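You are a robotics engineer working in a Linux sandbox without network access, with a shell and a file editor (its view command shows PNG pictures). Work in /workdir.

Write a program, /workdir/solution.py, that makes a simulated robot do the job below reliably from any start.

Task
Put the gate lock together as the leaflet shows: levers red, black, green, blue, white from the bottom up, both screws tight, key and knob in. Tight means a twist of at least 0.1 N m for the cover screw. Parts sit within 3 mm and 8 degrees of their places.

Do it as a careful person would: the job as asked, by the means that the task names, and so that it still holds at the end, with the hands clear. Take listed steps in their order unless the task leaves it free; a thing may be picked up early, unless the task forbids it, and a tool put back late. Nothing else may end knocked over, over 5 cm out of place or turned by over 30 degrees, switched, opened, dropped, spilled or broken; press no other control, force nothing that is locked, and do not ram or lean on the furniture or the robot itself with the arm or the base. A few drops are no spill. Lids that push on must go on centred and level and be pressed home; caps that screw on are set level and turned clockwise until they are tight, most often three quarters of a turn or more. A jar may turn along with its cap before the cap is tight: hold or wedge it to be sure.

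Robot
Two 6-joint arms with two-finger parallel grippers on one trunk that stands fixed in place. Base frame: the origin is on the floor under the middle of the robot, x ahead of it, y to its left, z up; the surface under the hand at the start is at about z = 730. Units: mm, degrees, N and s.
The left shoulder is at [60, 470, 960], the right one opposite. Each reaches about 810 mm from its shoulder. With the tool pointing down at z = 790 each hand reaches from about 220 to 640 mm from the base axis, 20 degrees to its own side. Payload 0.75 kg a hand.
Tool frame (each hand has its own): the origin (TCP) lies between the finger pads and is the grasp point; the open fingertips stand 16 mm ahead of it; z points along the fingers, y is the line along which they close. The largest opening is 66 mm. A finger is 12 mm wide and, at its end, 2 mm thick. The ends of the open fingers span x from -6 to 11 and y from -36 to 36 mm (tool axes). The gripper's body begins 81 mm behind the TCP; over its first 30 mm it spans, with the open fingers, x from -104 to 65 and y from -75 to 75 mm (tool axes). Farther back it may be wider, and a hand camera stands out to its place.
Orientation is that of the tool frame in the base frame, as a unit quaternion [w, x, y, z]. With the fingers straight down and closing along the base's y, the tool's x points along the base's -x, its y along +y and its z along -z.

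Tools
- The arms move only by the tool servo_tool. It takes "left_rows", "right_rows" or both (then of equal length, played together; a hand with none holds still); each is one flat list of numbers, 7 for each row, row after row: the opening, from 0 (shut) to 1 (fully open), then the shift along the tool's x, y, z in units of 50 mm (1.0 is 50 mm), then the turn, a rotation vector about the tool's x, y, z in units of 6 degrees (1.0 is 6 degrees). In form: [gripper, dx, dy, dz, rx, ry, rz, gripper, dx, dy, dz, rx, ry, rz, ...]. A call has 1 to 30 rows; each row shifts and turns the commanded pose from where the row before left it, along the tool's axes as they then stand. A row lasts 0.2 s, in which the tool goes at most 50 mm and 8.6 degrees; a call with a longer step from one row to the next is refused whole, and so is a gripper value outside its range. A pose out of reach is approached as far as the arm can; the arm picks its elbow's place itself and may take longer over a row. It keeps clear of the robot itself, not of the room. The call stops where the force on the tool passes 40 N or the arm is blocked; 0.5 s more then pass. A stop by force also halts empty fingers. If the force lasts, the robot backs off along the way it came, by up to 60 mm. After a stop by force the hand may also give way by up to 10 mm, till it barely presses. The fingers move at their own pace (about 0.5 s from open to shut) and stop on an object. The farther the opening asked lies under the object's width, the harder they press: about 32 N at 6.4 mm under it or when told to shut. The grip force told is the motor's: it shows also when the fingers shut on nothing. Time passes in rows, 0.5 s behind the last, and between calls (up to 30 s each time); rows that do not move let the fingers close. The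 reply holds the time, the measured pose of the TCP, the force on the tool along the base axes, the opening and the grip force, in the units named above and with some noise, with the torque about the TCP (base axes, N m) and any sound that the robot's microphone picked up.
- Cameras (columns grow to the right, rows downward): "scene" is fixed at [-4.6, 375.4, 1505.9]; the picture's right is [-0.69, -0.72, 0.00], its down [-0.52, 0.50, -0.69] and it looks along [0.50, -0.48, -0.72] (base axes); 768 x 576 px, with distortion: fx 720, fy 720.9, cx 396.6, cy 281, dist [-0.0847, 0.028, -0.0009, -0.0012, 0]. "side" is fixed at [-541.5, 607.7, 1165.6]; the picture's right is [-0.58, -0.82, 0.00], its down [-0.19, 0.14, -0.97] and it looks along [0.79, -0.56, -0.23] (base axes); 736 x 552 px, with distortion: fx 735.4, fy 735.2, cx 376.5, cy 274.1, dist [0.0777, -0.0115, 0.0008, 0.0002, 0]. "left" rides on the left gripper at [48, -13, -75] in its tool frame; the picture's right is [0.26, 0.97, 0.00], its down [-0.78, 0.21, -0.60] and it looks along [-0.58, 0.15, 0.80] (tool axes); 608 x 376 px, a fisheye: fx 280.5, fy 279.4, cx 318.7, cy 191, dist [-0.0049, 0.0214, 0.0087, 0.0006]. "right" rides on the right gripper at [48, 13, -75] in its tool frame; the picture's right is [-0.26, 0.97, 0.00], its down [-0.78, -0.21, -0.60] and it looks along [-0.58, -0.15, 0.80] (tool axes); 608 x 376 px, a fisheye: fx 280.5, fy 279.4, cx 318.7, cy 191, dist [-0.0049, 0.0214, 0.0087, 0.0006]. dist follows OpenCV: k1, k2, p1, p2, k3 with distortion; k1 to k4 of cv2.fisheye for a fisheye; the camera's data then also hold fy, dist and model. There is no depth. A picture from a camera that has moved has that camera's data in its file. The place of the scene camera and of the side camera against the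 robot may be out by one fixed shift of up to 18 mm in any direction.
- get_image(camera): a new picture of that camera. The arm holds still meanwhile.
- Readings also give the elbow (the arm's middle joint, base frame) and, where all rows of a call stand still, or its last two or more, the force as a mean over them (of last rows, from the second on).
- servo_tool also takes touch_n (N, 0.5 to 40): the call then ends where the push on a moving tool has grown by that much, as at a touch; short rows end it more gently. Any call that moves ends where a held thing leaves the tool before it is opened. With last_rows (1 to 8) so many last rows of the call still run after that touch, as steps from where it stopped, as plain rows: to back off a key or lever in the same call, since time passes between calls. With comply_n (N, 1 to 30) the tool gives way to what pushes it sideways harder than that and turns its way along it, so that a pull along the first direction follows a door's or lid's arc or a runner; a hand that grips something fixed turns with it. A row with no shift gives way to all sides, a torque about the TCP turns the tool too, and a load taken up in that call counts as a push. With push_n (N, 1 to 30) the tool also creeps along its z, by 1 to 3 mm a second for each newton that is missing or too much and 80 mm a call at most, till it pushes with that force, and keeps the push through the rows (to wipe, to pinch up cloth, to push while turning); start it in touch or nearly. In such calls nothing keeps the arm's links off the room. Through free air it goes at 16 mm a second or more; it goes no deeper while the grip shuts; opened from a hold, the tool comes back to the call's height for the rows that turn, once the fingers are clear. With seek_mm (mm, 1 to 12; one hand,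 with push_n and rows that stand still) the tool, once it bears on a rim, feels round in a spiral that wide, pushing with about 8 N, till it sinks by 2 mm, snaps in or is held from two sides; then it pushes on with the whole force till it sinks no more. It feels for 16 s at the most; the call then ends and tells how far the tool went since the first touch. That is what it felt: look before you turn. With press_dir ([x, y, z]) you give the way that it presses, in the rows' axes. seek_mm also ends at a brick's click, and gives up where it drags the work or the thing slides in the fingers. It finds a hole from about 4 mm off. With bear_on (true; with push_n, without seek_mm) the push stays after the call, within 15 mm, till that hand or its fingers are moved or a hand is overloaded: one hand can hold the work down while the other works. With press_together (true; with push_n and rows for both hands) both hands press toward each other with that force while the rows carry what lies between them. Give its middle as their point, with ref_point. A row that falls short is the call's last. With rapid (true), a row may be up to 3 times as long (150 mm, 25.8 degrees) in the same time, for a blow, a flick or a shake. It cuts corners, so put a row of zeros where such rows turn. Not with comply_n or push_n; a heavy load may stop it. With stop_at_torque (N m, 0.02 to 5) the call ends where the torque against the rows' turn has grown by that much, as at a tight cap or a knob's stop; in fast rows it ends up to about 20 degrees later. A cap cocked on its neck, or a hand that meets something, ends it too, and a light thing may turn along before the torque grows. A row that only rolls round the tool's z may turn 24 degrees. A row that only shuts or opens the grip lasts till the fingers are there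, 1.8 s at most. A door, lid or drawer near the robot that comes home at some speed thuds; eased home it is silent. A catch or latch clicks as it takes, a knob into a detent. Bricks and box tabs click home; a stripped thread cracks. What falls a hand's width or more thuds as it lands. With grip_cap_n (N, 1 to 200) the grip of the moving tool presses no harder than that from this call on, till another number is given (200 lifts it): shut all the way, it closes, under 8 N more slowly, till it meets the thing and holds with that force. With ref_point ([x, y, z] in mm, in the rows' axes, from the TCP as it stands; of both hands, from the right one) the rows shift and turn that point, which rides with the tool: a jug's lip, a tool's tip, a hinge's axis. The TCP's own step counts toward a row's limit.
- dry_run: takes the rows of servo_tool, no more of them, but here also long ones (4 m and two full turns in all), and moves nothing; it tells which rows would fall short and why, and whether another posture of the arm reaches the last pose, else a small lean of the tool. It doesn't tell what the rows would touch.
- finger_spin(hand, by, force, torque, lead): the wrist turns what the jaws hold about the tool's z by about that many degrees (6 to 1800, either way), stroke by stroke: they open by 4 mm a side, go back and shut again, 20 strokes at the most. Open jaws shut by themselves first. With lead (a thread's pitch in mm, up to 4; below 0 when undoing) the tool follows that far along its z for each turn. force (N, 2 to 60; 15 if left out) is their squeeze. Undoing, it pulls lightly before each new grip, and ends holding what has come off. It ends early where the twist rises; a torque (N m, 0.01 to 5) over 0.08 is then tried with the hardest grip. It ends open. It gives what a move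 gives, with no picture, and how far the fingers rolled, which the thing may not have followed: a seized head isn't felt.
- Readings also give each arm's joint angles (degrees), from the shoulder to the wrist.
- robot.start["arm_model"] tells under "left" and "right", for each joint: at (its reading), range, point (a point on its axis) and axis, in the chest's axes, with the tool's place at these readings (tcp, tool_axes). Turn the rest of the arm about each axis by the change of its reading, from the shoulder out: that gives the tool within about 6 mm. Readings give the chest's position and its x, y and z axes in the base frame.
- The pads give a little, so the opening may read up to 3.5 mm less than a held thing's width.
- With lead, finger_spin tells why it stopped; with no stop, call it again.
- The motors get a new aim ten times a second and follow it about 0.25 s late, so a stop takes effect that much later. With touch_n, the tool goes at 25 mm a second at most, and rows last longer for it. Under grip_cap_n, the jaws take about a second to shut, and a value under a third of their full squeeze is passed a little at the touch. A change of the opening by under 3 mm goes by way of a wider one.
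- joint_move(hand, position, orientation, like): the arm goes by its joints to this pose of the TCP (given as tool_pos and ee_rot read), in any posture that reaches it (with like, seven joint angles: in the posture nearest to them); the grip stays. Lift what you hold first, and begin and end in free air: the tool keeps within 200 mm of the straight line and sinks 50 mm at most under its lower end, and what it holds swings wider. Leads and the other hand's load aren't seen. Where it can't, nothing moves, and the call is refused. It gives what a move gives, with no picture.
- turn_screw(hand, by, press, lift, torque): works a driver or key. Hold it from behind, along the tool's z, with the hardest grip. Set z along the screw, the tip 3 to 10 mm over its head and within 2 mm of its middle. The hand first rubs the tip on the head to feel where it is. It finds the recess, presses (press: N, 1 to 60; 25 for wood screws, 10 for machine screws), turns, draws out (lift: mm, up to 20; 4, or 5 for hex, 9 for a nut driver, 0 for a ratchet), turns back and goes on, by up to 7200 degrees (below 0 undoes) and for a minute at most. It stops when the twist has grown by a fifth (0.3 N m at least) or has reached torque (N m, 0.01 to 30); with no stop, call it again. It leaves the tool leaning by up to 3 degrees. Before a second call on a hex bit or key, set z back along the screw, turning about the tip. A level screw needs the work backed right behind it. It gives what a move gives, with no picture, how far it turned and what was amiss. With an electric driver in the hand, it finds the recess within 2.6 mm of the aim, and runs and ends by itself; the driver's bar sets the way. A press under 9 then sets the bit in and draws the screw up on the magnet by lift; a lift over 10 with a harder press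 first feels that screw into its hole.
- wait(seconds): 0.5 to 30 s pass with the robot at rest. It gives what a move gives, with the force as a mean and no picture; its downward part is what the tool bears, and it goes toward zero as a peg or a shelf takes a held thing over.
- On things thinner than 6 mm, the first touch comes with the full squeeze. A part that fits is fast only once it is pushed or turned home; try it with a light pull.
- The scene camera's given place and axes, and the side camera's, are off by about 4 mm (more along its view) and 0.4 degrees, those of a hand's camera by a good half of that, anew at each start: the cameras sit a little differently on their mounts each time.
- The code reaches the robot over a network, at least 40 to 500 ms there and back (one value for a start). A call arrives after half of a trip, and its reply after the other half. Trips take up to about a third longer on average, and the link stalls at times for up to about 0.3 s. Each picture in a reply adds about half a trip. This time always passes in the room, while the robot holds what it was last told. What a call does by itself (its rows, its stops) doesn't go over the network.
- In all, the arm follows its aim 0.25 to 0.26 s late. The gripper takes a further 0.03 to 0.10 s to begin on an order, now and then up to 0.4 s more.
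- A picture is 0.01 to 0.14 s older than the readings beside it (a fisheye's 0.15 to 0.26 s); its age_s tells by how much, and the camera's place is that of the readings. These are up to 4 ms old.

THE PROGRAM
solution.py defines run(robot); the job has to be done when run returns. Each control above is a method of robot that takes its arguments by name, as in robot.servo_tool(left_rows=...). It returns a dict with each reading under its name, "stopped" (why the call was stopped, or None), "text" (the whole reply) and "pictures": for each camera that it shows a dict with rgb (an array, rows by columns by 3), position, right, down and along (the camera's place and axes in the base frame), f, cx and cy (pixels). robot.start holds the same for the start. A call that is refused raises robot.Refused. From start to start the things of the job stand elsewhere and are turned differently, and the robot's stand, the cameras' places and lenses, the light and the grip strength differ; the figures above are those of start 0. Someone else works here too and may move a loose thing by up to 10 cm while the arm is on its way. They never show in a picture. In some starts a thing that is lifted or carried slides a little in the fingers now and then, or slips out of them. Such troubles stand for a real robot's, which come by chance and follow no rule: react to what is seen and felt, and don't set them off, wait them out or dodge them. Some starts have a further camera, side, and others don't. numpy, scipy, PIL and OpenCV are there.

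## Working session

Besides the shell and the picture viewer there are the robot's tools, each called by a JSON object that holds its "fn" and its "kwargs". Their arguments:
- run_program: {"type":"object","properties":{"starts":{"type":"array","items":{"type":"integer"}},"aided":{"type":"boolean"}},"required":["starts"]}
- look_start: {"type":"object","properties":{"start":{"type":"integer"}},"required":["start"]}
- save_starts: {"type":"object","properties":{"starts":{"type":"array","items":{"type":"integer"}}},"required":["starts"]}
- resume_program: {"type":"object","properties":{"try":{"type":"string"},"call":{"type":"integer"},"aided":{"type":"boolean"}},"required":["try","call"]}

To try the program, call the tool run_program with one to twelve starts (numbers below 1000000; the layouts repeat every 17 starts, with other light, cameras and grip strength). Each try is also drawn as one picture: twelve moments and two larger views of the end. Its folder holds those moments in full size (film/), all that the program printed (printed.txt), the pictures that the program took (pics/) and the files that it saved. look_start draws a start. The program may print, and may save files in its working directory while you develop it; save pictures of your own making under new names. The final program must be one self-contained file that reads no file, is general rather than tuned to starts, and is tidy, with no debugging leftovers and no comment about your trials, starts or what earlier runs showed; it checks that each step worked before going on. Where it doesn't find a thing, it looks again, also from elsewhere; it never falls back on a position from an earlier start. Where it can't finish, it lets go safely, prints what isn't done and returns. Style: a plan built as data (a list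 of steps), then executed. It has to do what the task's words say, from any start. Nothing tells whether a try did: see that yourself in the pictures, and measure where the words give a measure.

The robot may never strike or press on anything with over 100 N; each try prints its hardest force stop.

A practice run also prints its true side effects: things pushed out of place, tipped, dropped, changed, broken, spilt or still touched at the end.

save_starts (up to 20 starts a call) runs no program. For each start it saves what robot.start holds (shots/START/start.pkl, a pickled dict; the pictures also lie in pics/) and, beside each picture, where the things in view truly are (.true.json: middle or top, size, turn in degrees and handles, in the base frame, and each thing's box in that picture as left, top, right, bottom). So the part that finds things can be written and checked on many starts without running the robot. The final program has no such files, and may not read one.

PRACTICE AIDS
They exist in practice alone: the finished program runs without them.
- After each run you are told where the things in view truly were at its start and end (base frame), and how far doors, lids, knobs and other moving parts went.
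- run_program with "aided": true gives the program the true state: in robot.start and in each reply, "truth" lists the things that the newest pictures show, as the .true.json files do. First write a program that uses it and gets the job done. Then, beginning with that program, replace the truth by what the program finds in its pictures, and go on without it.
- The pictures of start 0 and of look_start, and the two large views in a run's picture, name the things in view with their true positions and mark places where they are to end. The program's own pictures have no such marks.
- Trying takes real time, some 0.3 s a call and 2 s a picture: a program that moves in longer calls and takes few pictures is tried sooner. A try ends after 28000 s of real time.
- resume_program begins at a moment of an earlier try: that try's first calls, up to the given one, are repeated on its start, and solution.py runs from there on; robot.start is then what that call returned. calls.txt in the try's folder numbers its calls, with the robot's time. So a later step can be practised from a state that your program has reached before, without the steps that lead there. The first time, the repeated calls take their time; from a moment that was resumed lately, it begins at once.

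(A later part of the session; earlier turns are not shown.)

```bash
cd /workdir; cat src/50_arm.py src/55_calibration.py
```

```text
# ---------------------------------------------------------------- the arms

OPENING = 66.0
FINGERTIP = shift(3.8, 0, 16)      # the middle of the fingers' end edges, in the tool's axes
LIFTING_LIMIT = 1.58        # under a greater load the shoulder can hold and lower, but not lift
STILL = np.array([0.04, 0.03, 0.06, 0.06, 0.03, 0.1])      # smaller turns of the joints aren't attempted
# Unknown errors of an arm: joint zeros, give under load, the hand's seat and the shoulder's place.
ERROR_SIGMA = np.r_[1.5, 1.5, 1.5, 3, 3, 3, 0.01, 0.6, 0.6, 1, 1, 0.01, 0.4, 0.4, 0.4, 0.2, 0.2, 0.2, 2, 2, 3]


NO_PAYLOAD = 0.0, (0, 0, 0)


def joint_twists(hand, q, payload=NO_PAYLOAD):
    """The twist that a degree of each joint gives (6 x 6, base axes), and the load that each bears.

    The payload is a mass in kg and its place in the tool's axes.
    """
    frames = joint_frames(hand, q)
    axes = np.array([f[:3, k] for f, k in zip(frames, JOINT_AXES)])
    places = np.array([f[:3, 3] for f in frames[:6]])
    masses = ((1, 0.35, places[2]), (3, 0.35, places[4]), (5, 0.8, apply(frames[6], (0, 0, -120))),
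              (5, payload[0], apply(frames[6], payload[1])))
    levers = sum(mass * (np.arange(6) <= last)[:, None] * (place - places) for last, mass, place in masses)
    load = (levers[:, 0] * axes[:, 1] - levers[:, 1] * axes[:, 0]) / 600
    return np.r_[np.radians(np.cross(places, axes)).T, axes.T], load


class Lag:
    """A Kalman filter for how far the soft joints trail their aim.

    Its state: each joint's friction and sag, and the twist by which the robot's own aim lies off ours.
    """
    FRICTION = np.array([0.15, 0.21, 0.15, 0.11, 0.18, 0.1])
    LOADED_FRICTION = np.array([0.0, 0.57, 0.45, 0.4, 0.45, 0.0])
    SAG = np.array([0.0, 1.25, 0.7, 1.0, 1.0, 0.0])
    JITTER = np.repeat([0.35, 0.12], 3)

    def __init__(self, hand):
        self.hand, self.payload = hand, NO_PAYLOAD
        self.state = np.r_[np.ones(6), -self.SAG, np.zeros(6)]
        self.covariance = np.diag(np.repeat([0.15, 0.15, 0], 6) ** 2)

    def terms(self, q, direction):
        twists, load = joint_twists(self.hand, q, self.payload)
        friction = direction * (self.FRICTION + self.LOADED_FRICTION * np.abs(load))
        steady = np.linalg.solve(twists.T @ twists + 1e-3 * np.eye(6), twists.T)
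        return np.c_[np.diag(friction), np.diag(load), steady]

    def predict(self, q, direction):
        return np.clip(self.terms(q, direction) @ self.state, -5, 5)

    def take_up(self, payload):
        self.covariance[:12, :12] += np.eye(12) * (0.15 * (payload[0] - self.payload[0])) ** 2
        self.payload = payload

    def lose_aim(self, q):
        """The robot's aim is only known to within the joints' friction."""
        spread = joint_twists(self.hand, q)[0] * (0.15, 0.4, 0.3, 0.1, 0.15, 0.1)
        self.covariance[12:], self.covariance[:, 12:] = 0, 0
        self.covariance[12:, 12:] = spread @ spread.T

    def wander(self, pose, sigma):
        spread = adjoint(pose) * sigma
        self.covariance[12:, 12:] += spread @ spread.T

    def learn(self, q, direction, lag):
        """From the joints that were meant to move. Returns the twist by which our aim is to be set right."""
        terms, lag = self.terms(q, direction)[direction != 0], lag[direction != 0]
        jitter = terms[:, 12:] @ adjoint(forward(self.hand, q)) * self.JITTER
        spread = self.covariance @ terms.T
        gain = spread @ np.linalg.inv(terms @ spread + jitter @ jitter.T + 0.03**2 * np.eye(len(terms)))
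        self.state += gain @ np.clip(lag - terms @ self.state, -3, 3)
        self.covariance -= gain @ spread.T
        self.covariance = (self.covariance + self.covariance.T) / 2
        offset, self.state[12:] = self.state[12:].copy(), 0
        return twist(-offset)


class Arm:
    """One arm. Joint angles are as the readings tell them; poses are true ones, after calibration."""

    def __init__(self, robot, hand):
        self.robot, self.hand = robot, hand
        self.errors = np.zeros(len(ERROR_SIGMA))
        self.read(robot.start)
        self.given_mount = inv(forward(hand, self.q)) @ self.camera_pose(robot.start["pictures"][hand])
        self.mount = self.given_mount
        self.opening, self.held, self.held_width, self.as_gripped = OPENING, None, 0, None
        self.table_colour = None
        self.lag = Lag(hand)
        self.guess_aim()
        self.first_picture = Picture(self, robot.start["pictures"][hand])

    @staticmethod
    def camera_pose(data):
        axes = Rotation.from_matrix(np.array([data["right"], data["down"], data["along"]]).T)
        return frame(axes.as_matrix(), data["position"])

    def read(self, reply):
        """The joint readings are coarse; the tool's position refines them."""
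        q = np.delete(reply[self.hand + "_joint angles"], 2) * JOINT_SIGNS[self.hand]
        pose = forward(self.hand, q)
        slopes = (adjoint(shift(*-pose[:3, 3])) @ joint_twists(self.hand, q)[0])[:3]
        misfit = np.array(reply[self.hand + "_tool_pos"]) - pose[:3, 3]
        self.q = q + slopes.T @ np.linalg.solve(slopes @ slopes.T + 2 * np.eye(3), misfit)
        self.width = reply[self.hand + "_width"]
        self.force = np.array(reply[self.hand + "_force"])
        self.twist = -np.dot(reply[self.hand + "_wrist_torque"], pose[:3, 2])
        self.reply = reply

    def look(self):
        """A picture is older than its readings, so the arm first gets time to come to rest."""
        time.sleep(0.4)
        data = self.robot.get_image(camera=self.hand)["pictures"][self.hand]
        self.q = inverse(self.hand, self.camera_pose(data) @ inv(self.given_mount))
        return Picture(self, data)

    def true_pose(self, q):
        e = self.errors
        bent = q + e[:6] + e[6:12] * joint_twists(self.hand, q)[1]
        return shift(*e[18:]) @ forward(self.hand, bent) @ twist(e[12:18])

    def error_twists(self, q):
        """The twist of the tool that each of the errors gives, in base axes."""
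        twists, load = joint_twists(self.hand, q)
        return np.c_[twists, twists * load, adjoint(self.true_pose(q)), np.eye(6)[:, :3]]

    @property
    def pose(self):
        return self.true_pose(self.q)

    def joints(self, pose):
        e = self.errors
        bent = inverse(self.hand, shift(*-e[18:]) @ pose @ inv(twist(e[12:18])))
        return bent - e[:6] - e[6:12] * joint_twists(self.hand, bent - e[:6])[1]

    def load(self, pose, payload):
        return joint_twists(self.hand, self.joints(pose), payload)[1][1]

    def offset_to(self, pose):
        return pose[:3, 3] - self.pose[:3, 3]

    def aim_for(self, q):
        return q + self.lag.predict(q, self.direction)

    def guess_aim(self):
        """At the start and after a stop the arm has sunk from its aim until friction holds it."""
        self.direction = np.array([0, 0.9, 0.6, 0, 0, 0])
        self.lag.lose_aim(self.q)
        self.aim = self.aim_for(self.q)

    def row_count(self, start, goal, pace=49):
        step = untwist(inv(forward(self.hand, start)) @ forward(self.hand, goal))
        return step, max(1, math.ceil(max(np.linalg.norm(step[:3]) / pace, np.linalg.norm(step[3:]) / 8.5)))

    def rows_to(self, aim):
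        step, count = self.row_count(self.aim, aim)
        if count > 1:
            return [row for part in np.linspace(self.aim, aim, count + 1)[1:] for row in self.rows_to(part)]
        self.aim = aim
        self.lag.wander(forward(self.hand, aim), np.repeat([math.hypot(0.27, np.linalg.norm(step[:3]) / 90), 0.04], 3))
        return [np.r_[step[:3] / 50, step[3:] / 6]]

    def play(self, rows, **options):
        """Returns why the robot stopped, or None."""
        for k in range(0, len(rows), 30):
            flat = [float(value) for row in rows[k:k + 30] for value in (self.opening / OPENING, *row)]
            self.read(self.robot.servo_tool(**{self.hand + "_rows": flat}, **options))
            if self.reply["stopped"]:
                self.guess_aim()
                return self.reply["stopped"]
        return "the arm didn't follow" if np.abs(self.aim - self.q).max() > 12 else None

    def send(self, aims, rest=0, **options):
        return self.play([row for aim in aims for row in self.rows_to(aim)] + [np.zeros(6)] * rest, **options)

    def roll(self, degrees, pace=24, **options):
        """Turn only the last joint."""
        count = math.ceil(abs(degrees) / pace)
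        self.aim = self.aim + np.eye(6)[5] * degrees
        self.lag.wander(self.pose, np.repeat([0.27, 0.04], 3) * math.sqrt(count))
        return self.play([np.eye(6)[5] * degrees / count / 6] * count, **options)

    def follow(self, path, pace=45, rest=0, free=True):
        """Go through joint angles at pace mm a row, taking up each joint's friction where it turns back.

        A move through free air also teaches how the joints lag.
        """
        q, aims, run = self.q, [], np.zeros(6)
        for goal in path:
            change = goal - q
            self.direction = np.sign(change) * (np.abs(change) > STILL)
            run = np.where(run * change > 0, run, 0) + change
            count = self.row_count(q, goal, pace)[1]
            aims += list(np.linspace(self.aim_for(q), self.aim_for(goal), count + 1)[1:])
            q = goal
        stopped = self.send(aims, rest)
        miss = np.linalg.norm((forward(self.hand, q) - forward(self.hand, self.q))[:3, 3])
        straining = self.direction[1] < 0 and self.load(self.pose, self.lag.payload) > LIFTING_LIMIT - 0.06
        if not stopped and (miss < 1.8 or free and not straining):
            stuck = (run + self.q - q) * self.direction < 0.03
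            correction = self.lag.learn(self.q, self.direction, self.aim - self.q + 0.08 * stuck * self.direction)
            self.aim = inverse(self.hand, correction @ forward(self.hand, self.aim))
        return stopped

    def line(self, *poses, **options):
        """Move along straight lines through the poses."""
        path, here = [], self.pose
        for pose in poses:
            step = untwist(inv(here) @ pose)
            count = max(1, math.ceil(np.linalg.norm(step[:3]) / 44))
            path += [self.joints(here @ twist(step * k / count)) for k in range(1, count + 1)]
            here = pose
        return self.follow(path, **options)

    def hold(self, thing, width=0):
        self.held, self.held_width, self.as_gripped = thing, width, thing and thing.local
        self.lag.take_up(NO_PAYLOAD if thing is None else thing.payload(thing.local))

    def grip(self, opening):
        self.opening = float(np.clip(opening, 0, OPENING))
        return self.send([], rest=1)


class Glide:
    """A way straight down for a point of the tool. A slight tilt fades out on it, so that no joint comes to stick."""
    BRISK = np.array([0.2, 0.3, 0.7, 0.5, 0.7])     # the least turns that the joints follow well
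    RATE, TOP = 0.18, 22                            # degrees of tilt for each mm of height, up to this height

    def __init__(self, arm, goal, pivot=FINGERTIP):
        self.arm, self.pivot = arm, pivot[:3, 3]

        def briskness(tilt):
            self.tilt = tilt
            low, high, top = (arm.joints(self.above(goal, height)) for height in (0, 5, self.TOP))
            change = (low - high)[:5] / self.BRISK
            return min(change[1], *np.abs(change)) + min(0, *top - JOINT_LOW, *JOINT_HIGH - top)

        self.tilt = max(circle(0, 0, self.RATE, 16), key=briskness)

    def above(self, goal, height):
        point, tilt = apply(goal, self.pivot), min(height, self.TOP) * self.tilt
        return shift(*point + height * UP) @ twist(np.r_[0, 0, 0, tilt, 0]) @ shift(*-point) @ goal

    def offset(self, goal):
        return apply(goal, self.pivot) - apply(self.arm.pose, self.pivot)


# ---------------------------------------------------------------- calibration

UNEXPLAINED = np.array([0.3, 0.3, 0.3, 0.2, 0.2, 0.2])   # what the arm's model leaves over, at the tool


def seat_camera(arm, pictures):
    """Find where the camera sits on the hand: the open fingers are what stays dark in all its pictures."""
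    picture = Picture(arm, dict(pictures[0].data, rgb=np.max([picture.rgb for picture in pictures], 0)))
    guess = Guess(finger_pair(picture.width), picture.tool, picture.pose, (3, 3, 3, 0.2, 0.2, 0.2), behind_fingers=False)
    fits = [guess.refine([picture], np.r_[start, 0, 0, 0], (16, 12, 8, 5, 3, 2, 2))
            for start in itertools.product((-4.5, 0, 4.5), repeat=3)]
    arm.mount = inv(max(fits, key=lambda fit: fit.score).pose) @ picture.pose


@dataclass(eq=False)
class Landmark:
    """A thing while it lies level at a known height and isn't moved."""
    pose: np.ndarray


class Calibration:
    """Least squares over all sightings of landmarks, for the arms' errors and the landmarks' places."""

    def __init__(self, arms):
        self.arms, self.sightings = list(arms), []
        self.covariance = np.diag(np.tile(ERROR_SIGMA, len(self.arms)) ** 2)

    def columns(self, arm):
        return np.arange(len(ERROR_SIGMA)) + self.arms.index(arm) * len(ERROR_SIGMA)

    def doubt(self, picture, pose):
        """How far off a thing at this pose may seem in the picture, in its own axes."""
        slopes = adjoint(inv(pose)) @ picture.arm.error_twists(picture.q)
        columns = self.columns(picture.arm)
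        return np.sqrt(np.diag(slopes @ self.covariance[np.ix_(columns, columns)] @ slopes.T)
                       + adjoint(inv(pose) @ picture.tool) ** 2 @ UNEXPLAINED**2)

    def add(self, picture, landmark, fit):
        seen, information = inv(picture.tool) @ fit.pose, fit.information / 4
        carry = adjoint(seen)
        slack = carry.T @ np.diag(UNEXPLAINED**-2) @ carry
        weight = information - information @ np.linalg.solve(information + slack, information)
        self.sightings.append((picture.arm, picture.q, landmark, seen, weight))

    def solve(self, rounds=2):
        landmarks = list(dict.fromkeys(sighting[2] for sighting in self.sightings))
        count, level = len(self.covariance), [0, 1, 5]
        prior = np.r_[np.tile(ERROR_SIGMA, len(self.arms)) ** -2, np.full(3 * len(landmarks), 1e-4)]
        for _ in range(rounds):
            errors = np.concatenate([arm.errors for arm in self.arms] + [np.zeros(3 * len(landmarks))])
            rows = []
            for arm, q, landmark, seen, weight in self.sightings:
                back = inv(landmark.pose)
                rows.append((np.r_[self.columns(arm), count + 3 * landmarks.index(landmark) + np.arange(3)],
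                             np.c_[adjoint(back) @ arm.error_twists(q), -np.eye(6)[:, level]],
                             untwist(back @ arm.true_pose(q) @ seen), weight))
            step = None
            for _ in range(4):
                normal, gradient = np.diag(prior), prior * errors
                for columns, slopes, misfit, weight in rows:
                    left = np.zeros(6) if step is None else misfit + slopes @ step[columns]
                    weighted = slopes.T @ weight / (1 + left @ weight @ left / 12)
                    normal[np.ix_(columns, columns)] += weighted @ slopes
                    gradient[columns] += weighted @ misfit
                step = -np.linalg.solve(normal, gradient)
            for arm in self.arms:
                arm.errors = arm.errors + step[self.columns(arm)]
            for landmark, (x, y, yaw) in zip(landmarks, step[count:].reshape(-1, 3)):
                landmark.pose = landmark.pose @ shift(x, y) @ turn("z", yaw)
        self.covariance = np.linalg.inv(normal)[:count, :count]
```

```bash
cd /workdir; cat src/60_parts.py src/65_finding.py
```

```text
# ---------------------------------------------------------------- parts and how to hold them

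ANY_TURN = tuple(range(0, 360, 15))
LEANS = (-20, -10, 0, 7, 14, 21, 28, 35, 42, 49, 56)


@dataclass(eq=False)
class Grasp:
    pose: np.ndarray    # of the tool, in the part's axes
    width: float
    cost: float = 0
    leeway: float = 0   # how much of the usual margins may be given up


def grasps(point, width, azimuths=(0, 180), leans=LEANS, depth=0, floor=0.0, best=5, cost=0):
    """Fingertips at a depth past a point of the part; at azimuth 0 they close along y and lean toward x."""
    x, y, z = point
    return [Grasp(shift(x, y, max(z, floor + 5 * abs(math.sin(math.radians(lean))))) @ turn("z", azimuth)
                  @ turn("y", -lean) @ DOWN @ shift(z=depth) @ inv(FINGERTIP), width,
                  cost + (abs(lean - best) / 25) ** 3)
            for azimuth in azimuths for lean in leans]


@dataclass(eq=False)
class Thing:
    name: str
    shape: Shape
    grasps: list = field(default_factory=list)
    turns: tuple = (0,)             # turns about its z that leave it the same
    rests: tuple = (frame(),)       # how it may stand on the table or on its stand
    wobble: tuple = 0               # how far from such a rest it may be
    nearly_round: bool = False      # its turn shows only from close by
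    mass: float = 0.0
    centre: tuple = (0, 0, 0)       # of its mass
    stand: object = None            # the thing that it may stick in
    holder: object = None           # the arm or the thing that carries it
    local: np.ndarray = None        # its pose on the holder, else in the base frame
    landmark: Landmark = None
    last_seen: np.ndarray = None    # where it was when it was lost
    misses: list = field(default_factory=list)      # the poses where a close look didn't bear it out
    home: np.ndarray = None         # where it was found
    turned: float = 0               # how far it was screwed in
    fitted: list = field(default_factory=list)      # the parts that were seated in it

    @property
    def pose(self):
        """None while it isn't known."""
        if self.holder is None:
            return self.local
        carrier = self.holder.pose
        return None if carrier is None else carrier @ self.local

    def put(self, pose, holder=None):
        self.holder = holder
        self.local = pose if holder is None else inv(holder.pose) @ pose

    def lose(self):
        if self.pose is not None:
            self.last_seen = apply(self.pose, self.shape.middle)
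        self.holder = self.local = self.landmark = None

    def pieces(self, pose):
        """The corners and the kind of each of its pieces, and of those of the parts in it."""
        return ([(apply(pose, rings.reshape(-1, 3)), kind) for rings, kind in self.shape.pieces]
                + [piece for part in self.fitted for piece in part.pieces(pose @ part.local)])

    def carries(self, other):
        return other is self or isinstance(other.holder, Thing) and self.carries(other.holder)

    def distance(self, a, b):
        return np.linalg.norm((apply(a, self.shape.middle) - apply(b, self.shape.middle))[:2])

    def ruled_out(self, pose):
        return sum(self.distance(pose, miss) < 10 for miss in self.misses) > 1

    def alike(self, a, b):
        """Whether two poses differ by less than a fit can make up for."""
        points = self.shape.corners
        return any(np.abs(apply(a, points) - apply(b @ turn("z", degrees), points)).max() < 8 + self.shape.radius / 8
                   for degrees in self.turns)

    def payload(self, in_hand):
        return self.mass, apply(in_hand, self.centre)


LEVERS = {"red": (5.9, -2), "black": (1.4, -7), "green": (4.4, -4), "blue": (2.8, -8), "white": (7.3, -3)}


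def lock_parts():
    """Everything that is looked for, the most striking first."""
    wall_grasps = [grasp for x in (-40, -20, 20, 40) for y in (-58, 58)
                   for grasp in grasps((x, y, 19), 4, leans=LEANS[:7])]
    lever_grasps = (grasps((12, 0, -1), 30, floor=-0.8)
                    + grasps((9.5, -3, 0), 41.1, (90, 270), LEANS[:-3], floor=-0.8, cost=2))
    key_grasps = grasps((0, 0, 68), 5.8, (90, 270), depth=-9, best=15) + grasps((0, 0, 68), 35.7, depth=4, cost=3)
    on_stand, block = (shift(z=14), frame()), Thing("key block", KEY_BLOCK, turns=(0, 180))
    return [
        Thing("case", CASE, wall_grasps),
        *(Thing(colour + " lever", lever(colour, *form), lever_grasps, rests=on_stand, mass=0.05, centre=(25, 0, 2))
          for colour, form in LEVERS.items()),
        Thing("cover", COVER, grasps((-18, 32, 4.5), 32, (210, 30), LEANS[:7], floor=3.4), rests=on_stand,
              wobble=(0, 0, 4, 4, 4, 0), mass=0.45),
        Thing("bolt", BOLT, grasps((31, 0, 15), 25), mass=0.33, centre=(35, 0, 10)),
        Thing("latch", LATCH, grasps((37, 0, 17), 17.5), mass=0.2, centre=(17, 0, 9)),
        Thing("knob", KNOB, grasps((0, 0, 57), 46, range(0, 90, 15), depth=5, best=28), (0, 90, 180, 270),
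              wobble=(0, 0, 4, 3, 3, 0), nearly_round=True, mass=0.3, centre=(0, 0, 55)),
        block,
        Thing("key", KEY, key_grasps, rests=(), wobble=(0, 0, 1, 2, 2, 0), mass=0.05, centre=(0, 0, 40), stand=block),
        Thing("follower", FOLLOWER, grasps((0, 0, 19), 20.4, ANY_TURN), nearly_round=True, mass=0.06),
        Thing("ring", RING, grasps((0, 0, 4), 18.4, (0,), floor=1.5), ANY_TURN),
        *(Thing(name, SCREW, grasps((0, 0, 21.5), 11, (0,), depth=3, best=10), ANY_TURN)
          for name in ("first screw", "second screw"))]


@functools.cache
def hand_points(width):
    """Points on the fingers and the gripper's body, for clearances."""
    tip, root = finger_pieces(1)[0][0][::-1]
    outline = [np.r_[ring, (ring + np.roll(ring, 1, 0))[1::2] / 2] for ring in (tip, root)]
    finger = np.concatenate([outline[0] + (outline[1] - outline[0]) * d / 73
                             for d in (0, 3, 6, 9, 12, 16, 20, 25, 31, 38, 48, 60, 73)]) + (0, width / 2, 0)
    rail = itertools.product((-24, 24), range(-75, 76, 15), (-78,))
    cameras = [(x, y, z) for x, z in ((40, -80), (55, -73), (66, -85), (-45, -88), (-75, -108), (-112, -98))
               for y in (-26, -13, 0, 13, 26)]
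    wrist = itertools.product((-30, 30), (-30, 0, 30), (-110, -140, -170, -200))
    return np.r_[finger, finger * (1, -1, 1), [*rail, *cameras, *wrist]]


# ---------------------------------------------------------------- finding things by their colours

CELL = 2
MAP_CORNER, MAP_SIZE = np.array([160, -720]), np.array([304, 592])


def colours(picture):
    """Logarithms of the brightness, and of red and blue against green."""
    red, green, blue = cv2.split(np.log(cv2.GaussianBlur(picture.rgb.astype(np.float32), (0, 0), 0.6) + 4))
    return cv2.merge([green, red - green, blue - green])


def table_colour(pictures):
    """The commonest colour in the middle of the table."""
    points = np.array(list(itertools.product(range(260, 640, 10), range(-520, 330, 10), [TABLE])))
    found = []
    for picture in pictures:
        pixels = picture.project(points)
        pixels = pixels[picture.inside(pixels) & ~picture.hidden(points, picture.fingers())].astype(int)
        found.append(colours(picture)[pixels[:, 1], pixels[:, 0]])
    return np.median(np.concatenate(found), 0)


def materials(picture):
    """How much each pixel looks like each material, from 0 to 255."""
    light, red, blue = cv2.split(colours(picture) - picture.arm.table_colour)
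    grey = rescale(blue, 0.06, 0.13) * rescale(blue, 0.5, 0.38) * rescale(red, -0.4, -0.3) * rescale(red, 0.3, 0.15)
    glare = rescale(picture.rgb.min(2).astype(np.float32), 190, 230)
    maps = {
        "anything": np.ones_like(light),
        "table": rescale(np.hypot(red, blue), 0.09, 0.05),
        "wood": rescale(np.hypot(red - 0.08, blue + 0.09), 0.09, 0.05),
        "ground": rescale(np.hypot(red - 0.03, (blue + 0.03) / 1.2), 0.14, 0.09) * (1 - glare),
        "dark": grey * rescale(light, 0.5, 0.1),
        "steel": np.maximum(grey * rescale(light, -1.3, -0.8), glare),
        "brass": np.maximum(rescale(blue, -0.15, -0.27) * rescale(red, 0.4, 0.3), 0.7 * glare),
        "red": rescale(red, 0.2, 0.35),
        "green": rescale(red, -0.28, -0.42) * rescale(blue, 0.2, 0.05),
        "blue": rescale(blue, 0.33, 0.45),
        "white": np.maximum(grey, glare) * rescale(light, 0.1, 0.3),
        "black": grey * rescale(light, 0.2, 0)}
    return {name: (255 * value).astype(np.uint8) for name, value in maps.items()}


def clear_pixels(picture, solids):
    """The pixels that show neither the lens's rim nor one of the solids."""
    height, width = picture.rgb.shape[:2]
    clear = picture.inside(np.mgrid[:width, :height].T).astype(np.uint8, order="C")
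    for shape, pose in solids:
        for rings, _ in shape.pieces:
            corners = rings.reshape(-1, 3)
            points = apply(pose, (corners[:, None] + corners[::len(corners) // 8 + 1]).reshape(-1, 3) / 2)
            points = np.r_[points, apply(pose, corners)]
            points = points[unit(points - picture.eye) @ picture.pose[:3, 2] > 0.1]
            if len(points):
                cv2.fillConvexPoly(clear, cv2.convexHull(picture.project(points).round().astype(np.int32)), 0)
    return cv2.erode(clear, np.ones((5, 5)))


def probes(thing, rest):
    """For each material, points on top of a resting thing; and points around it, where the ground should show."""
    half, middle = int(thing.shape.radius) + 12, apply(rest, thing.shape.middle) * (1, 1, 0)
    pieces = sorted(((points - middle, kind) for points, kind in thing.pieces(rest)),
                    key=lambda piece: piece[0][:, 2].max())
    top = np.zeros((2 * half, 2 * half), np.uint8)
    for number, (points, _) in enumerate(pieces, 1):
        cv2.fillConvexPoly(top, cv2.convexHull((points[:, 1::-1] + half).round().astype(np.int32)), number)
    heights = np.array([0] + [points[:, 2].max() - 0.15 * np.ptp(points[:, 2]) for points, _ in pieces])[top]
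    ground = "table" if pieces[0][1] == "wood" else "ground"
    kinds = np.array([ground] + [kind for _, kind in pieces])[top]
    heights[top == 0] = np.median(heights[top > 0])
    near = cv2.distanceTransform((top == 0).astype(np.uint8), cv2.DIST_L2, 3) < 8
    random, groups = np.random.default_rng(0), {}
    for kind in sorted(set(kinds.flat) - {"hole", "pit"}):
        margin = 7 if kind == ground else 3
        cells = np.argwhere(cv2.erode((kinds == kind).astype(np.uint8), np.ones((margin, margin))) * near)
        cells = random.permutation(cells)[:36]
        if len(cells):
            groups[kind] = np.c_[cells - half, heights[tuple(cells.T)]]
    return groups, middle


class TopView:
    """Pictures laid together as seen from above, on planes at any height; the solids are left out."""

    def __init__(self, pictures, solids):
        self.views, self.sums = [], {}
        for picture in pictures:
            picture.materials = picture.materials or materials(picture)
            self.views.append((picture, clear_pixels(picture, solids + picture.fingers())))

    def sum(self, material, height):
        if (material, height) not in self.sums:
            cells = np.mgrid[:MAP_SIZE[0]:8, :MAP_SIZE[1]:8].transpose(1, 2, 0) + 3.5
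            points = np.insert(MAP_CORNER + CELL * cells, 2, TABLE + height, axis=2)
            total, size = 0, tuple(MAP_SIZE[::-1])
            for picture, clear in self.views:
                steepness = np.maximum(-unit(points - picture.eye)[..., 2], 0).astype(np.float32)
                total = total + (sample(picture.materials[material] * clear, cv2.resize(picture.project(points), size))
                                 * cv2.resize(steepness**4 / 255, size))
            self.sums[material, height] = total
        return self.sums[material, height]

    def share(self, material, height, unseen=0.0):
        return (self.sum(material, height) + 0.03 * unseen) / (self.sum("anything", height) + 0.03)

    def match(self, thing, rest, yaws):
        """For each yaw, a map of how well the colours agree with the thing's middle lying in each cell."""
        groups, middle = probes(thing, rest)
        pad, (rows, columns) = int(1.5 * thing.shape.radius + 18) // CELL + 1, MAP_SIZE
        layer = functools.cache(lambda kind, height: np.pad(self.share(kind, height, 0.3), pad))
        for yaw in yaws:
            agreement = 1
            for kind, points in groups.items():
                total = np.zeros(MAP_SIZE, np.float32)
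                for i, j, height in np.round(apply(turn("z", yaw), points) / (CELL, CELL, 4)).astype(int):
                    total += layer(kind, 4 * height)[pad + i:pad + i + rows, pad + j:pad + j + columns]
                agreement = agreement * total / len(points)
            yield turn("z", yaw) @ shift(*-middle) @ rest, agreement ** (1 / len(groups))

    def proposals(self, thing):
        """Poses where the colours agree with a thing, each with its agreement, the best first."""
        found, step = [], yaw_step(thing.shape)
        for rest in thing.rests:
            span = 360 / len(thing.turns) if rest[2, 2] > 0.9 else 360
            for pose, agreement in self.match(thing, rest, np.arange(0, span, step)):
                peaks = np.argwhere((agreement > 0.35) & (agreement == cv2.dilate(agreement, np.ones((9, 9)))))
                found += [(agreement[i, j], shift(*MAP_CORNER + (CELL * i, CELL * j), TABLE) @ pose) for i, j in peaks]
        return sorted(found, key=lambda proposal: -proposal[0])


def yaw_step(shape):
    return np.clip(600 / shape.radius, 5, 15)


def footprints(solids):
    cells = np.zeros(MAP_SIZE, np.uint8)
    for shape, pose in solids:
        corners = np.round((apply(pose, shape.corners)[:, :2] - MAP_CORNER) / CELL).astype(np.int32)
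        cv2.fillConvexPoly(cells, cv2.convexHull(corners[:, ::-1].copy()), 1)
    return cells > 0


def gaps(taken):
    """A map of the distance to the nearest taken cell."""
    return CELL * (cv2.distanceTransform((~taken).astype(np.uint8), cv2.DIST_L2, 3) - 0.5)


def look_up(cells, points):
    i, j = np.clip(np.round((points[:, :2] - MAP_CORNER) / CELL).astype(int), 0, MAP_SIZE - 1).T
    return cells[i, j]


class Clutter:
    """Where the table is bare, and what else stands on it: low wooden stands, and higher things such as tools."""
    middle, radius = np.zeros(3), math.inf

    def __init__(self, pictures, solids):
        view = TopView(pictures, solids)
        bare = cv2.medianBlur(np.minimum(view.share("table", 0), view.share("table", 12)), 3) > 0.5
        other = (view.sum("anything", 12) > 0.05) & ~bare & (gaps(footprints(solids)) > 8)
        wooden = cv2.medianBlur(view.share("ground", 12), 5) > 0.5
        _, regions = cv2.connectedComponents(cv2.morphologyEx(other.astype(np.uint8), cv2.MORPH_OPEN, np.ones((2, 2))))
        beyond = np.isin(regions, np.r_[0, regions[0], regions[-1], regions[:, 0], regions[:, -1]])
        self.gaps = {height: gaps(~beyond & cells) for height, cells in ((14, wooden), (32, ~wooden))}
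        standing = footprints([(shape, pose) for shape, pose in solids if abs(pose[2, 3] - TABLE) < 2])
        self.bare = bare | (gaps(standing) < 12) & ~other

    def distance(self, points):
        return np.min([np.maximum(look_up(cells, points), points[:, 2] - TABLE - height)
                       for height, cells in self.gaps.items()], 0)
```

```bash
cd /workdir; cat src/70_scene.py src/75_routes.py
```

```text
# ---------------------------------------------------------------- the scene

FOUND = 0.3     # the least share of its edges that must show for a thing to count as found from afar
SEEN = 0.42     # the same from close by


class Scene:
    """Where everything is, as far as the pictures have shown."""

    def __init__(self, arms):
        self.arms = arms
        self.calibration = Calibration(arms)
        self.things = {thing.name: thing for thing in lock_parts()}
        self.clutter = None

    def solids(self, *but):
        return [(thing.shape, thing.pose) for thing in self.things.values()
                if thing.pose is not None and thing not in but]

    def obstacles(self, *but):
        """The clutter, and all but some things and what they carry."""
        left_out = [other for other in self.things.values() for thing in but if thing and thing.carries(other)]
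        return self.solids(*left_out) + ([(self.clutter, frame())] if self.clutter else [])

    @staticmethod
    def clearance(points, solids, least):
        """The distance of the points from the solids, where it is less than the least so far."""
        for shape, pose in solids:
            local = apply(inv(pose), points)
            near = local[np.linalg.norm(local - shape.middle, axis=1) < shape.radius + max(least, 0) + 12]
            if len(near):
                least = min(least, shape.distance(near).min())
        return least

    def guess(self, thing, picture, slack):
        """A thing may be off by slack about its middle, and by what the calibration leaves open."""
        pose = thing.pose if thing.landmark is None else level(thing.pose, thing.landmark.pose[2, 3])
        pivot = frame(pose[:3, :3] if pose[2, 2] > 0.9 else None, apply(pose, thing.shape.middle))
        sigma = np.hypot(self.calibration.doubt(picture, pivot), slack)
        return Guess(thing.shape, pose, pivot, sigma, self.solids(thing))

    def best_views(self, thing, pictures):
        """The pictures that show a fair part of a thing, each with the length of its edges."""
        solids = self.solids(thing)
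        views = [(picture.outline(thing.shape, thing.pose, solids + picture.fingers())[3].sum(), picture)
                 for picture in pictures]
        most = max(length for length, _ in views)
        return sorted((view for view in views if view[0] > 0.2 * most), key=lambda view: -view[0])

    def candidates(self, thing, pictures, wanted):
        """Distinct poses worth a closer look: in its stand, and where the colours agree and there is room."""
        solids, chosen = self.solids(), []
        for agreement, pose in TopView(pictures, solids).proposals(thing):
            if len(chosen) == 10 or chosen and agreement < 0.75 * chosen[0][0]:
                break
            near = [other for _, other in chosen if thing.distance(pose, other) < thing.shape.radius]
            if (len(near) < 4 and not any(thing.alike(pose, other) for other in near) and wanted(pose)
                    and not thing.ruled_out(pose) and self.clearance(apply(pose, thing.shape.corners), solids, 0) > -4):
                chosen.append((agreement, pose))
        if thing.stand and thing.stand.pose is not None:
            chosen += [(1, thing.stand.pose @ turn("z", degrees) @ KEY_IN_BLOCK) for degrees in thing.stand.turns]
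        return chosen

    def find(self, thing, pictures, wanted=lambda pose: True):
        """Look for a lost thing, and take the candidate that its colours and edges bear out best."""
        slack = np.hypot((2.5, 2.5, 0.3, 0.3, 0.3, yaw_step(thing.shape) / 3), thing.wobble)
        tried = []
        for agreement, pose in self.candidates(thing, pictures, wanted):
            thing.put(pose)
            views = self.best_views(thing, pictures)[:3]
            support = sum(self.guess(thing, picture, slack).search([picture], keep=2).support for _, picture in views)
            tried.append((support / (40 + sum(length for length, _ in views)), agreement, pose))
        score, _, pose = max(tried, key=lambda entry: entry[0] * entry[1], default=(0, 0, None))
        thing.put(pose if score > FOUND else None)
        if score > FOUND:
            self.settle(thing, pictures, slack)
            if thing.home is None or thing.distance(thing.home, thing.pose) > 50:
                thing.home = thing.pose
        return score > FOUND

    def find_all(self, pictures):
        """The large things go first, to calibrate the arms; then everything is looked for in the sharper views."""
        for least in (60, 0):
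            for thing in self.things.values():
                thing.lose()
            for thing in self.things.values():
                if thing.shape.radius > least:
                    self.find(thing, pictures, lambda pose: abs(pose[2, 3] - TABLE - thing.rests[0][2, 3]) < 1)
        self.clutter = Clutter(pictures, self.solids())

    def settle(self, thing, pictures, slack):
        """Fit a found thing in all pictures; a large one that lies level also calibrates the arms."""
        views, rest = [picture for _, picture in self.best_views(thing, pictures)], thing.pose
        steady = rest[2, 2] > 0.9 and not np.any(thing.wobble)
        if not steady or thing.shape.radius < 30:
            thing.put(self.guess(thing, views[0], slack).search(views[:5]).pose)
            thing.landmark = Landmark(level(thing.pose, rest[2, 3])) if steady else None
            return
        thing.landmark = Landmark(rest)
        for picture in views:
            fit = self.guess(thing, picture, slack).search([picture])
            if fit.score > 0.5 and fit.support > 100:
                self.calibration.add(picture, thing.landmark, fit)
                self.calibration.solve(1)
                thing.put(thing.landmark.pose)
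                for other in pictures:
                    other.update()
        for other in self.things.values():
            if other.landmark is not None and other.holder is None:
                other.put(other.landmark.pose)

    def see(self, thing, picture, slack=(2, 2, 0.6, 0.3, 0.3, 2), support=40):
        """Take a resting thing's pose from a picture, and improve the calibration with it."""
        fit = self.guess(thing, picture, slack).search_twice(picture, (6, 6, 0, 0, 0, 5))
        if fit.score < SEEN or fit.support < support:
            return False
        seen = inv(picture.tool) @ fit.pose
        if thing.landmark is not None and fit.score > SEEN + 0.08:
            if thing.distance(fit.pose, thing.landmark.pose) > 3:
                thing.landmark = Landmark(level(fit.pose, thing.landmark.pose[2, 3]))
            self.calibration.add(picture, thing.landmark, fit)
            self.calibration.solve(1)
            picture.update()
        thing.put(picture.tool @ seen, thing.holder)
        return True

    def see_held(self, thing, picture):
        """Find how a part lies between the fingers; it may have slid or swung."""
        arm = picture.arm
        fit = Guess(thing.shape, picture.tool @ arm.as_gripped, picture.tool @ FINGERTIP, (1, 0.4, 1, 1, 2, 1),
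                    self.solids(thing)).search_twice(picture, (4, 0.3, 4, 2, 10, 2))
        if fit.score < SEEN:
            return False
        if np.abs(untwist(inv(picture.tool @ arm.as_gripped) @ fit.pose)).max() > 3:
            arm.as_gripped = inv(picture.tool) @ fit.pose
        thing.put(fit.pose, arm)
        return True

    def see_seated(self, thing, picture, seat):
        """Find how a part lies on its holder, which has just been fitted in this picture."""
        pose = thing.holder.pose @ seat
        fit = Guess(thing.shape, pose, pose @ shift(*thing.shape.middle), (2.5, 1, 0.3, 0.3, 0.3, 2),
                    self.solids(thing)).search_twice(picture, (3, 3, 4, 5, 5, 6), 0.12)
        if fit.score < SEEN or fit.support < 25:
            return False
        thing.put(fit.pose, thing.holder)
        if thing.nearly_round:
            self.see_turn(thing, picture)
        return True

    def see_turn(self, thing, picture, within=180):
        """Find how a nearly round part is turned about its own axis."""
        within = min(within, 180 // len(thing.turns))
        poses = [thing.pose @ turn("z", degrees) for degrees in sorted(range(-within, within, 9), key=abs)]
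        fits = [Guess(thing.shape, pose, pose @ shift(*thing.centre), (0.3, 0.3, 0.3, 1, 1, 6),
                      self.solids(thing)).refine([picture], reaches=(3, 2, 2)) for pose in poses]
        fits[0].support += 2
        thing.put(max(fits, key=lambda fit: fit.support - 0.2 * fit.length).pose, thing.holder)
        if thing.holder is picture.arm:
            picture.arm.as_gripped = thing.local


# ---------------------------------------------------------------- choosing hands, grasps and ways

HOVER = 40          # how far above its grasp a hand looks at a part
RELEASE = 5         # how much wider than the part the fingers open inside the case


class Setback(Exception):
    """A step didn't work this time."""


@dataclass
class Move:
    """One hand takes a part by a grasp and brings it to a pose."""
    arm: Arm
    grasp: Grasp
    start: np.ndarray
    goal: np.ndarray
    cost: float
    final: bool


class Planner:
    def __init__(self, scene):
        self.scene = scene

    def pose_cost(self, arm, tool, grasp, payload, solids):
        """How awkward a hand's pose is; infinite where it is out of reach or has no room."""
        if np.linalg.norm(wrist_reach(arm.hand, tool)) > UPPER_ARM + FOREARM + 10:
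            return math.inf
        qs = np.array([arm.joints(raised(tool, by)) for by in (0, HOVER)])
        margin = min((qs - JOINT_LOW).min(), (JOINT_HIGH - qs).min()) + grasp.leeway
        if margin < 1.5:
            return math.inf
        points = apply(raised(tool, 1.5), hand_points(grasp.width + RELEASE))
        if points[:, 2].min() < TABLE - grasp.leeway:
            return math.inf
        room = grasp.leeway + self.scene.clearance(points, solids, 10)
        overload = max(0, arm.load(tool, payload) + 0.04 - LIFTING_LIMIT)
        return math.inf if room < 0.3 else 8 / margin + 2 / room + (qs[0, 5] / 150) ** 2 + 30 * overload

    def holds(self, thing, pose, choices=None, without=None):
        """For each hand and grasp that can hold a part at a pose: the cost, and the best of its equal poses."""
        solids, found = self.scene.obstacles(thing, without), {}
        poses = [pose @ turn("z", degrees) for degrees in thing.turns]
        for arm, grasp in choices or itertools.product(self.scene.arms, thing.grasps):
            payload = thing.payload(inv(grasp.pose))
            costs = [self.pose_cost(arm, pose @ grasp.pose, grasp, payload, solids) for pose in poses]
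            if min(costs) < math.inf:
                found[arm, grasp] = min(costs) + grasp.cost / 2, poses[int(np.argmin(costs))]
        return dict(sorted(found.items(), key=lambda item: item[1][0]))

    def first_holds(self, thing):
        """How a part can be taken where it is; if it is in a hand already, that hold alone."""
        if isinstance(thing.holder, Arm):
            return {(thing.holder, Grasp(inv(thing.local), thing.holder.held_width, leeway=2.5)): (0, thing.pose)}
        return self.holds(thing, thing.pose)

    @staticmethod
    def join(starts, goals, final=False):
        moves = [Move(*key, start, goals[key][1], cost + goals[key][0], final)
                 for key, (cost, start) in starts.items() if key in goals]
        return min(moves, key=lambda move: move.cost, default=None)

    def free_spots(self, thing):
        """Level poses of a part on the bare table, roomy ones between the arms first."""
        room, spots = gaps(~self.scene.clutter.bare | footprints(self.scene.solids(thing))), []
        outline = thing.shape.points[::len(thing.shape.points) // 80 + 1]
        for x, y, yaw in itertools.product(range(270, 580, 25), range(-600, 351, 25),
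                                           range(0, 360 // len(thing.turns), 45)):
            pose = shift(x, y, TABLE) @ turn("z", yaw) @ shift(*-thing.shape.middle[:2])
            gap = min(45, look_up(room, apply(pose, outline)).min())
            if gap > 16:
                spots.append((math.hypot(x - 360, 1.5 * y) - 4 * gap, pose))
        return [pose for _, pose in sorted(spots, key=lambda spot: spot[0])]

    def next_move(self, thing, goal):
        """The move to the goal, or to a spot from which the part can be taken up in a better way."""
        starts = self.first_holds(thing)
        best = starts and self.join(starts, self.holds(thing, goal, list(starts)), True)
        if not starts or best and best.cost < 8:
            return best or None
        least, goals = best.cost - 4 if best else math.inf, self.holds(thing, goal)
        for count, spot in enumerate(self.free_spots(thing) if goals else []):
            if best and count > 60:
                break
            first = self.join(starts, self.holds(thing, spot, list(starts)[:5]))
            second = first and self.join(self.holds(thing, spot, list(goals)[:5]), goals)
            if second and first.cost + second.cost < least:
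                best, least = first, first.cost + second.cost
        return best

    def move_aside(self, thing, away_from=None):
        """The move of a part to a free spot."""
        starts = self.first_holds(thing)
        for spot in self.free_spots(thing) if starts else []:
            if away_from is None or thing.distance(spot, away_from) > thing.shape.radius + 120:
                move = self.join(starts, self.holds(thing, spot, list(starts)[:5]))
                if move and move.cost < next(iter(starts.values()))[0] + 3:
                    return move
        return None

    def blocker(self, thing):
        """A loose part without which the hands could get at this one."""
        loose = [other for other in self.scene.things.values()
                 if other is not thing and other.mass and other.holder is None and other.pose is not None]
        for other in sorted(loose, key=lambda other: other.distance(other.pose, thing.pose))[:4]:
            if self.holds(thing, thing.pose, without=other):
                return other
        return None

    def slide(self, thing, cost, limit):
        """The cheapest shift of a thing over the table that runs into nothing and keeps it near its home."""
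        points, solids = apply(thing.pose, thing.shape.points[::5]), self.scene.obstacles(thing)
        least, steps = self.scene.clearance(points, solids, 6) - 0.5, [np.zeros(3)]
        for x, y in circle(0, 0, 1, 24):
            for step in np.outer(np.arange(4, 100, 4), (x, y, 0)):
                if self.scene.clearance(points + step, solids, 6) < least:
                    break
                if thing.distance(shift(*step) @ thing.pose, thing.home) < limit:
                    steps.append(step)
        return min(steps, key=lambda step: cost(step) + 0.1 * np.linalg.norm(step))

    def viewpoints(self, arm, point):
        """Poses from which a hand's camera looks down on a place from three sides."""
        for yaw in bearing(arm.hand, point) + np.array([-40, 40, 0]):
            poses = [shift(*point[:2], TABLE) @ turn("z", yaw) @ turn("y", lean) @ DOWN @ shift(25, 0, -210)
                     for lean in (15, 0, -15, -30, -40)]
            yield from [pose for pose in poses if joint_margin(arm.hand, pose) > 5 and pose[0, 3] < 560][:1]

    def stance(self, head):
        """The hand that can stand most upright over a screw's head, and its lean."""
        for lean in range(2, 33):
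            for arm in sorted(self.scene.arms, key=lambda arm: reach(arm.hand, head)):
                pose = shift(*head) @ turn("z", bearing(arm.hand, head)) @ turn("y", -lean) @ DOWN @ shift(z=-16)
                if arm.joints(pose)[2] > 34:
                    return arm, lean
        raise Setback("the screw is out of reach")

    def route(self, arm, goal):
        """Joint angles that lead up, across and down to the goal, clear of everything."""
        points = hand_points(arm.width)[::3]
        if arm.held is not None:
            points = np.r_[points, apply(arm.held.local, arm.held.shape.points[::12])]
        solids, ends = self.scene.obstacles(arm.held), (arm.pose, goal)
        lows = [apply(pose, points)[:, 2].min() for pose in ends]
        for height in range(50, 200, 15):
            tops = [raised(pose, max(0, TABLE + height - low)) for pose, low in zip(ends, lows)]
            across = np.linspace(*(arm.joints(pose) for pose in tops), 14)
            if all(self.scene.clearance(apply(arm.true_pose(q), points), solids, 15) > 14 for q in across):
                break
        up, down = ([arm.joints(raised(pose, by)) for by in np.arange(0, top[2, 3] - pose[2, 3], 30)]
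                    for pose, top in zip(ends, tops))
        return up[1:] + [across[0], across[-1]] + down[::-1]

    def peek(self, arm, pose, base):
        """A pose beside the given one, no heavier to hold, from which the base shows past the part in the hand."""
        def showing(tool):
            camera, points = tool @ arm.mount, apply(base.pose, base.shape.points[::4])
            x, y, z = apply(inv(camera), points).T
            seen = (np.abs(x) < 1.4 * z) & (np.abs(y) < 0.75 * z)
            for shape, place in [(arm.held.shape, tool @ arm.held.local), *finger_shadows(tool, arm.width)]:
                seen &= ~shape.hides(apply(inv(place), camera[:3, 3]), apply(inv(place), points))
            return seen.sum()

        heaviest = max(LIFTING_LIMIT, arm.load(pose, arm.lag.payload) - 0.03)
        poses = [shift(x, y) @ pose for x, y in circle(0, 0, 110, 16)]
        return max((pose for pose in poses if joint_margin(arm.hand, pose) > 3
                    and arm.load(pose, arm.lag.payload) < heaviest), key=showing)
```

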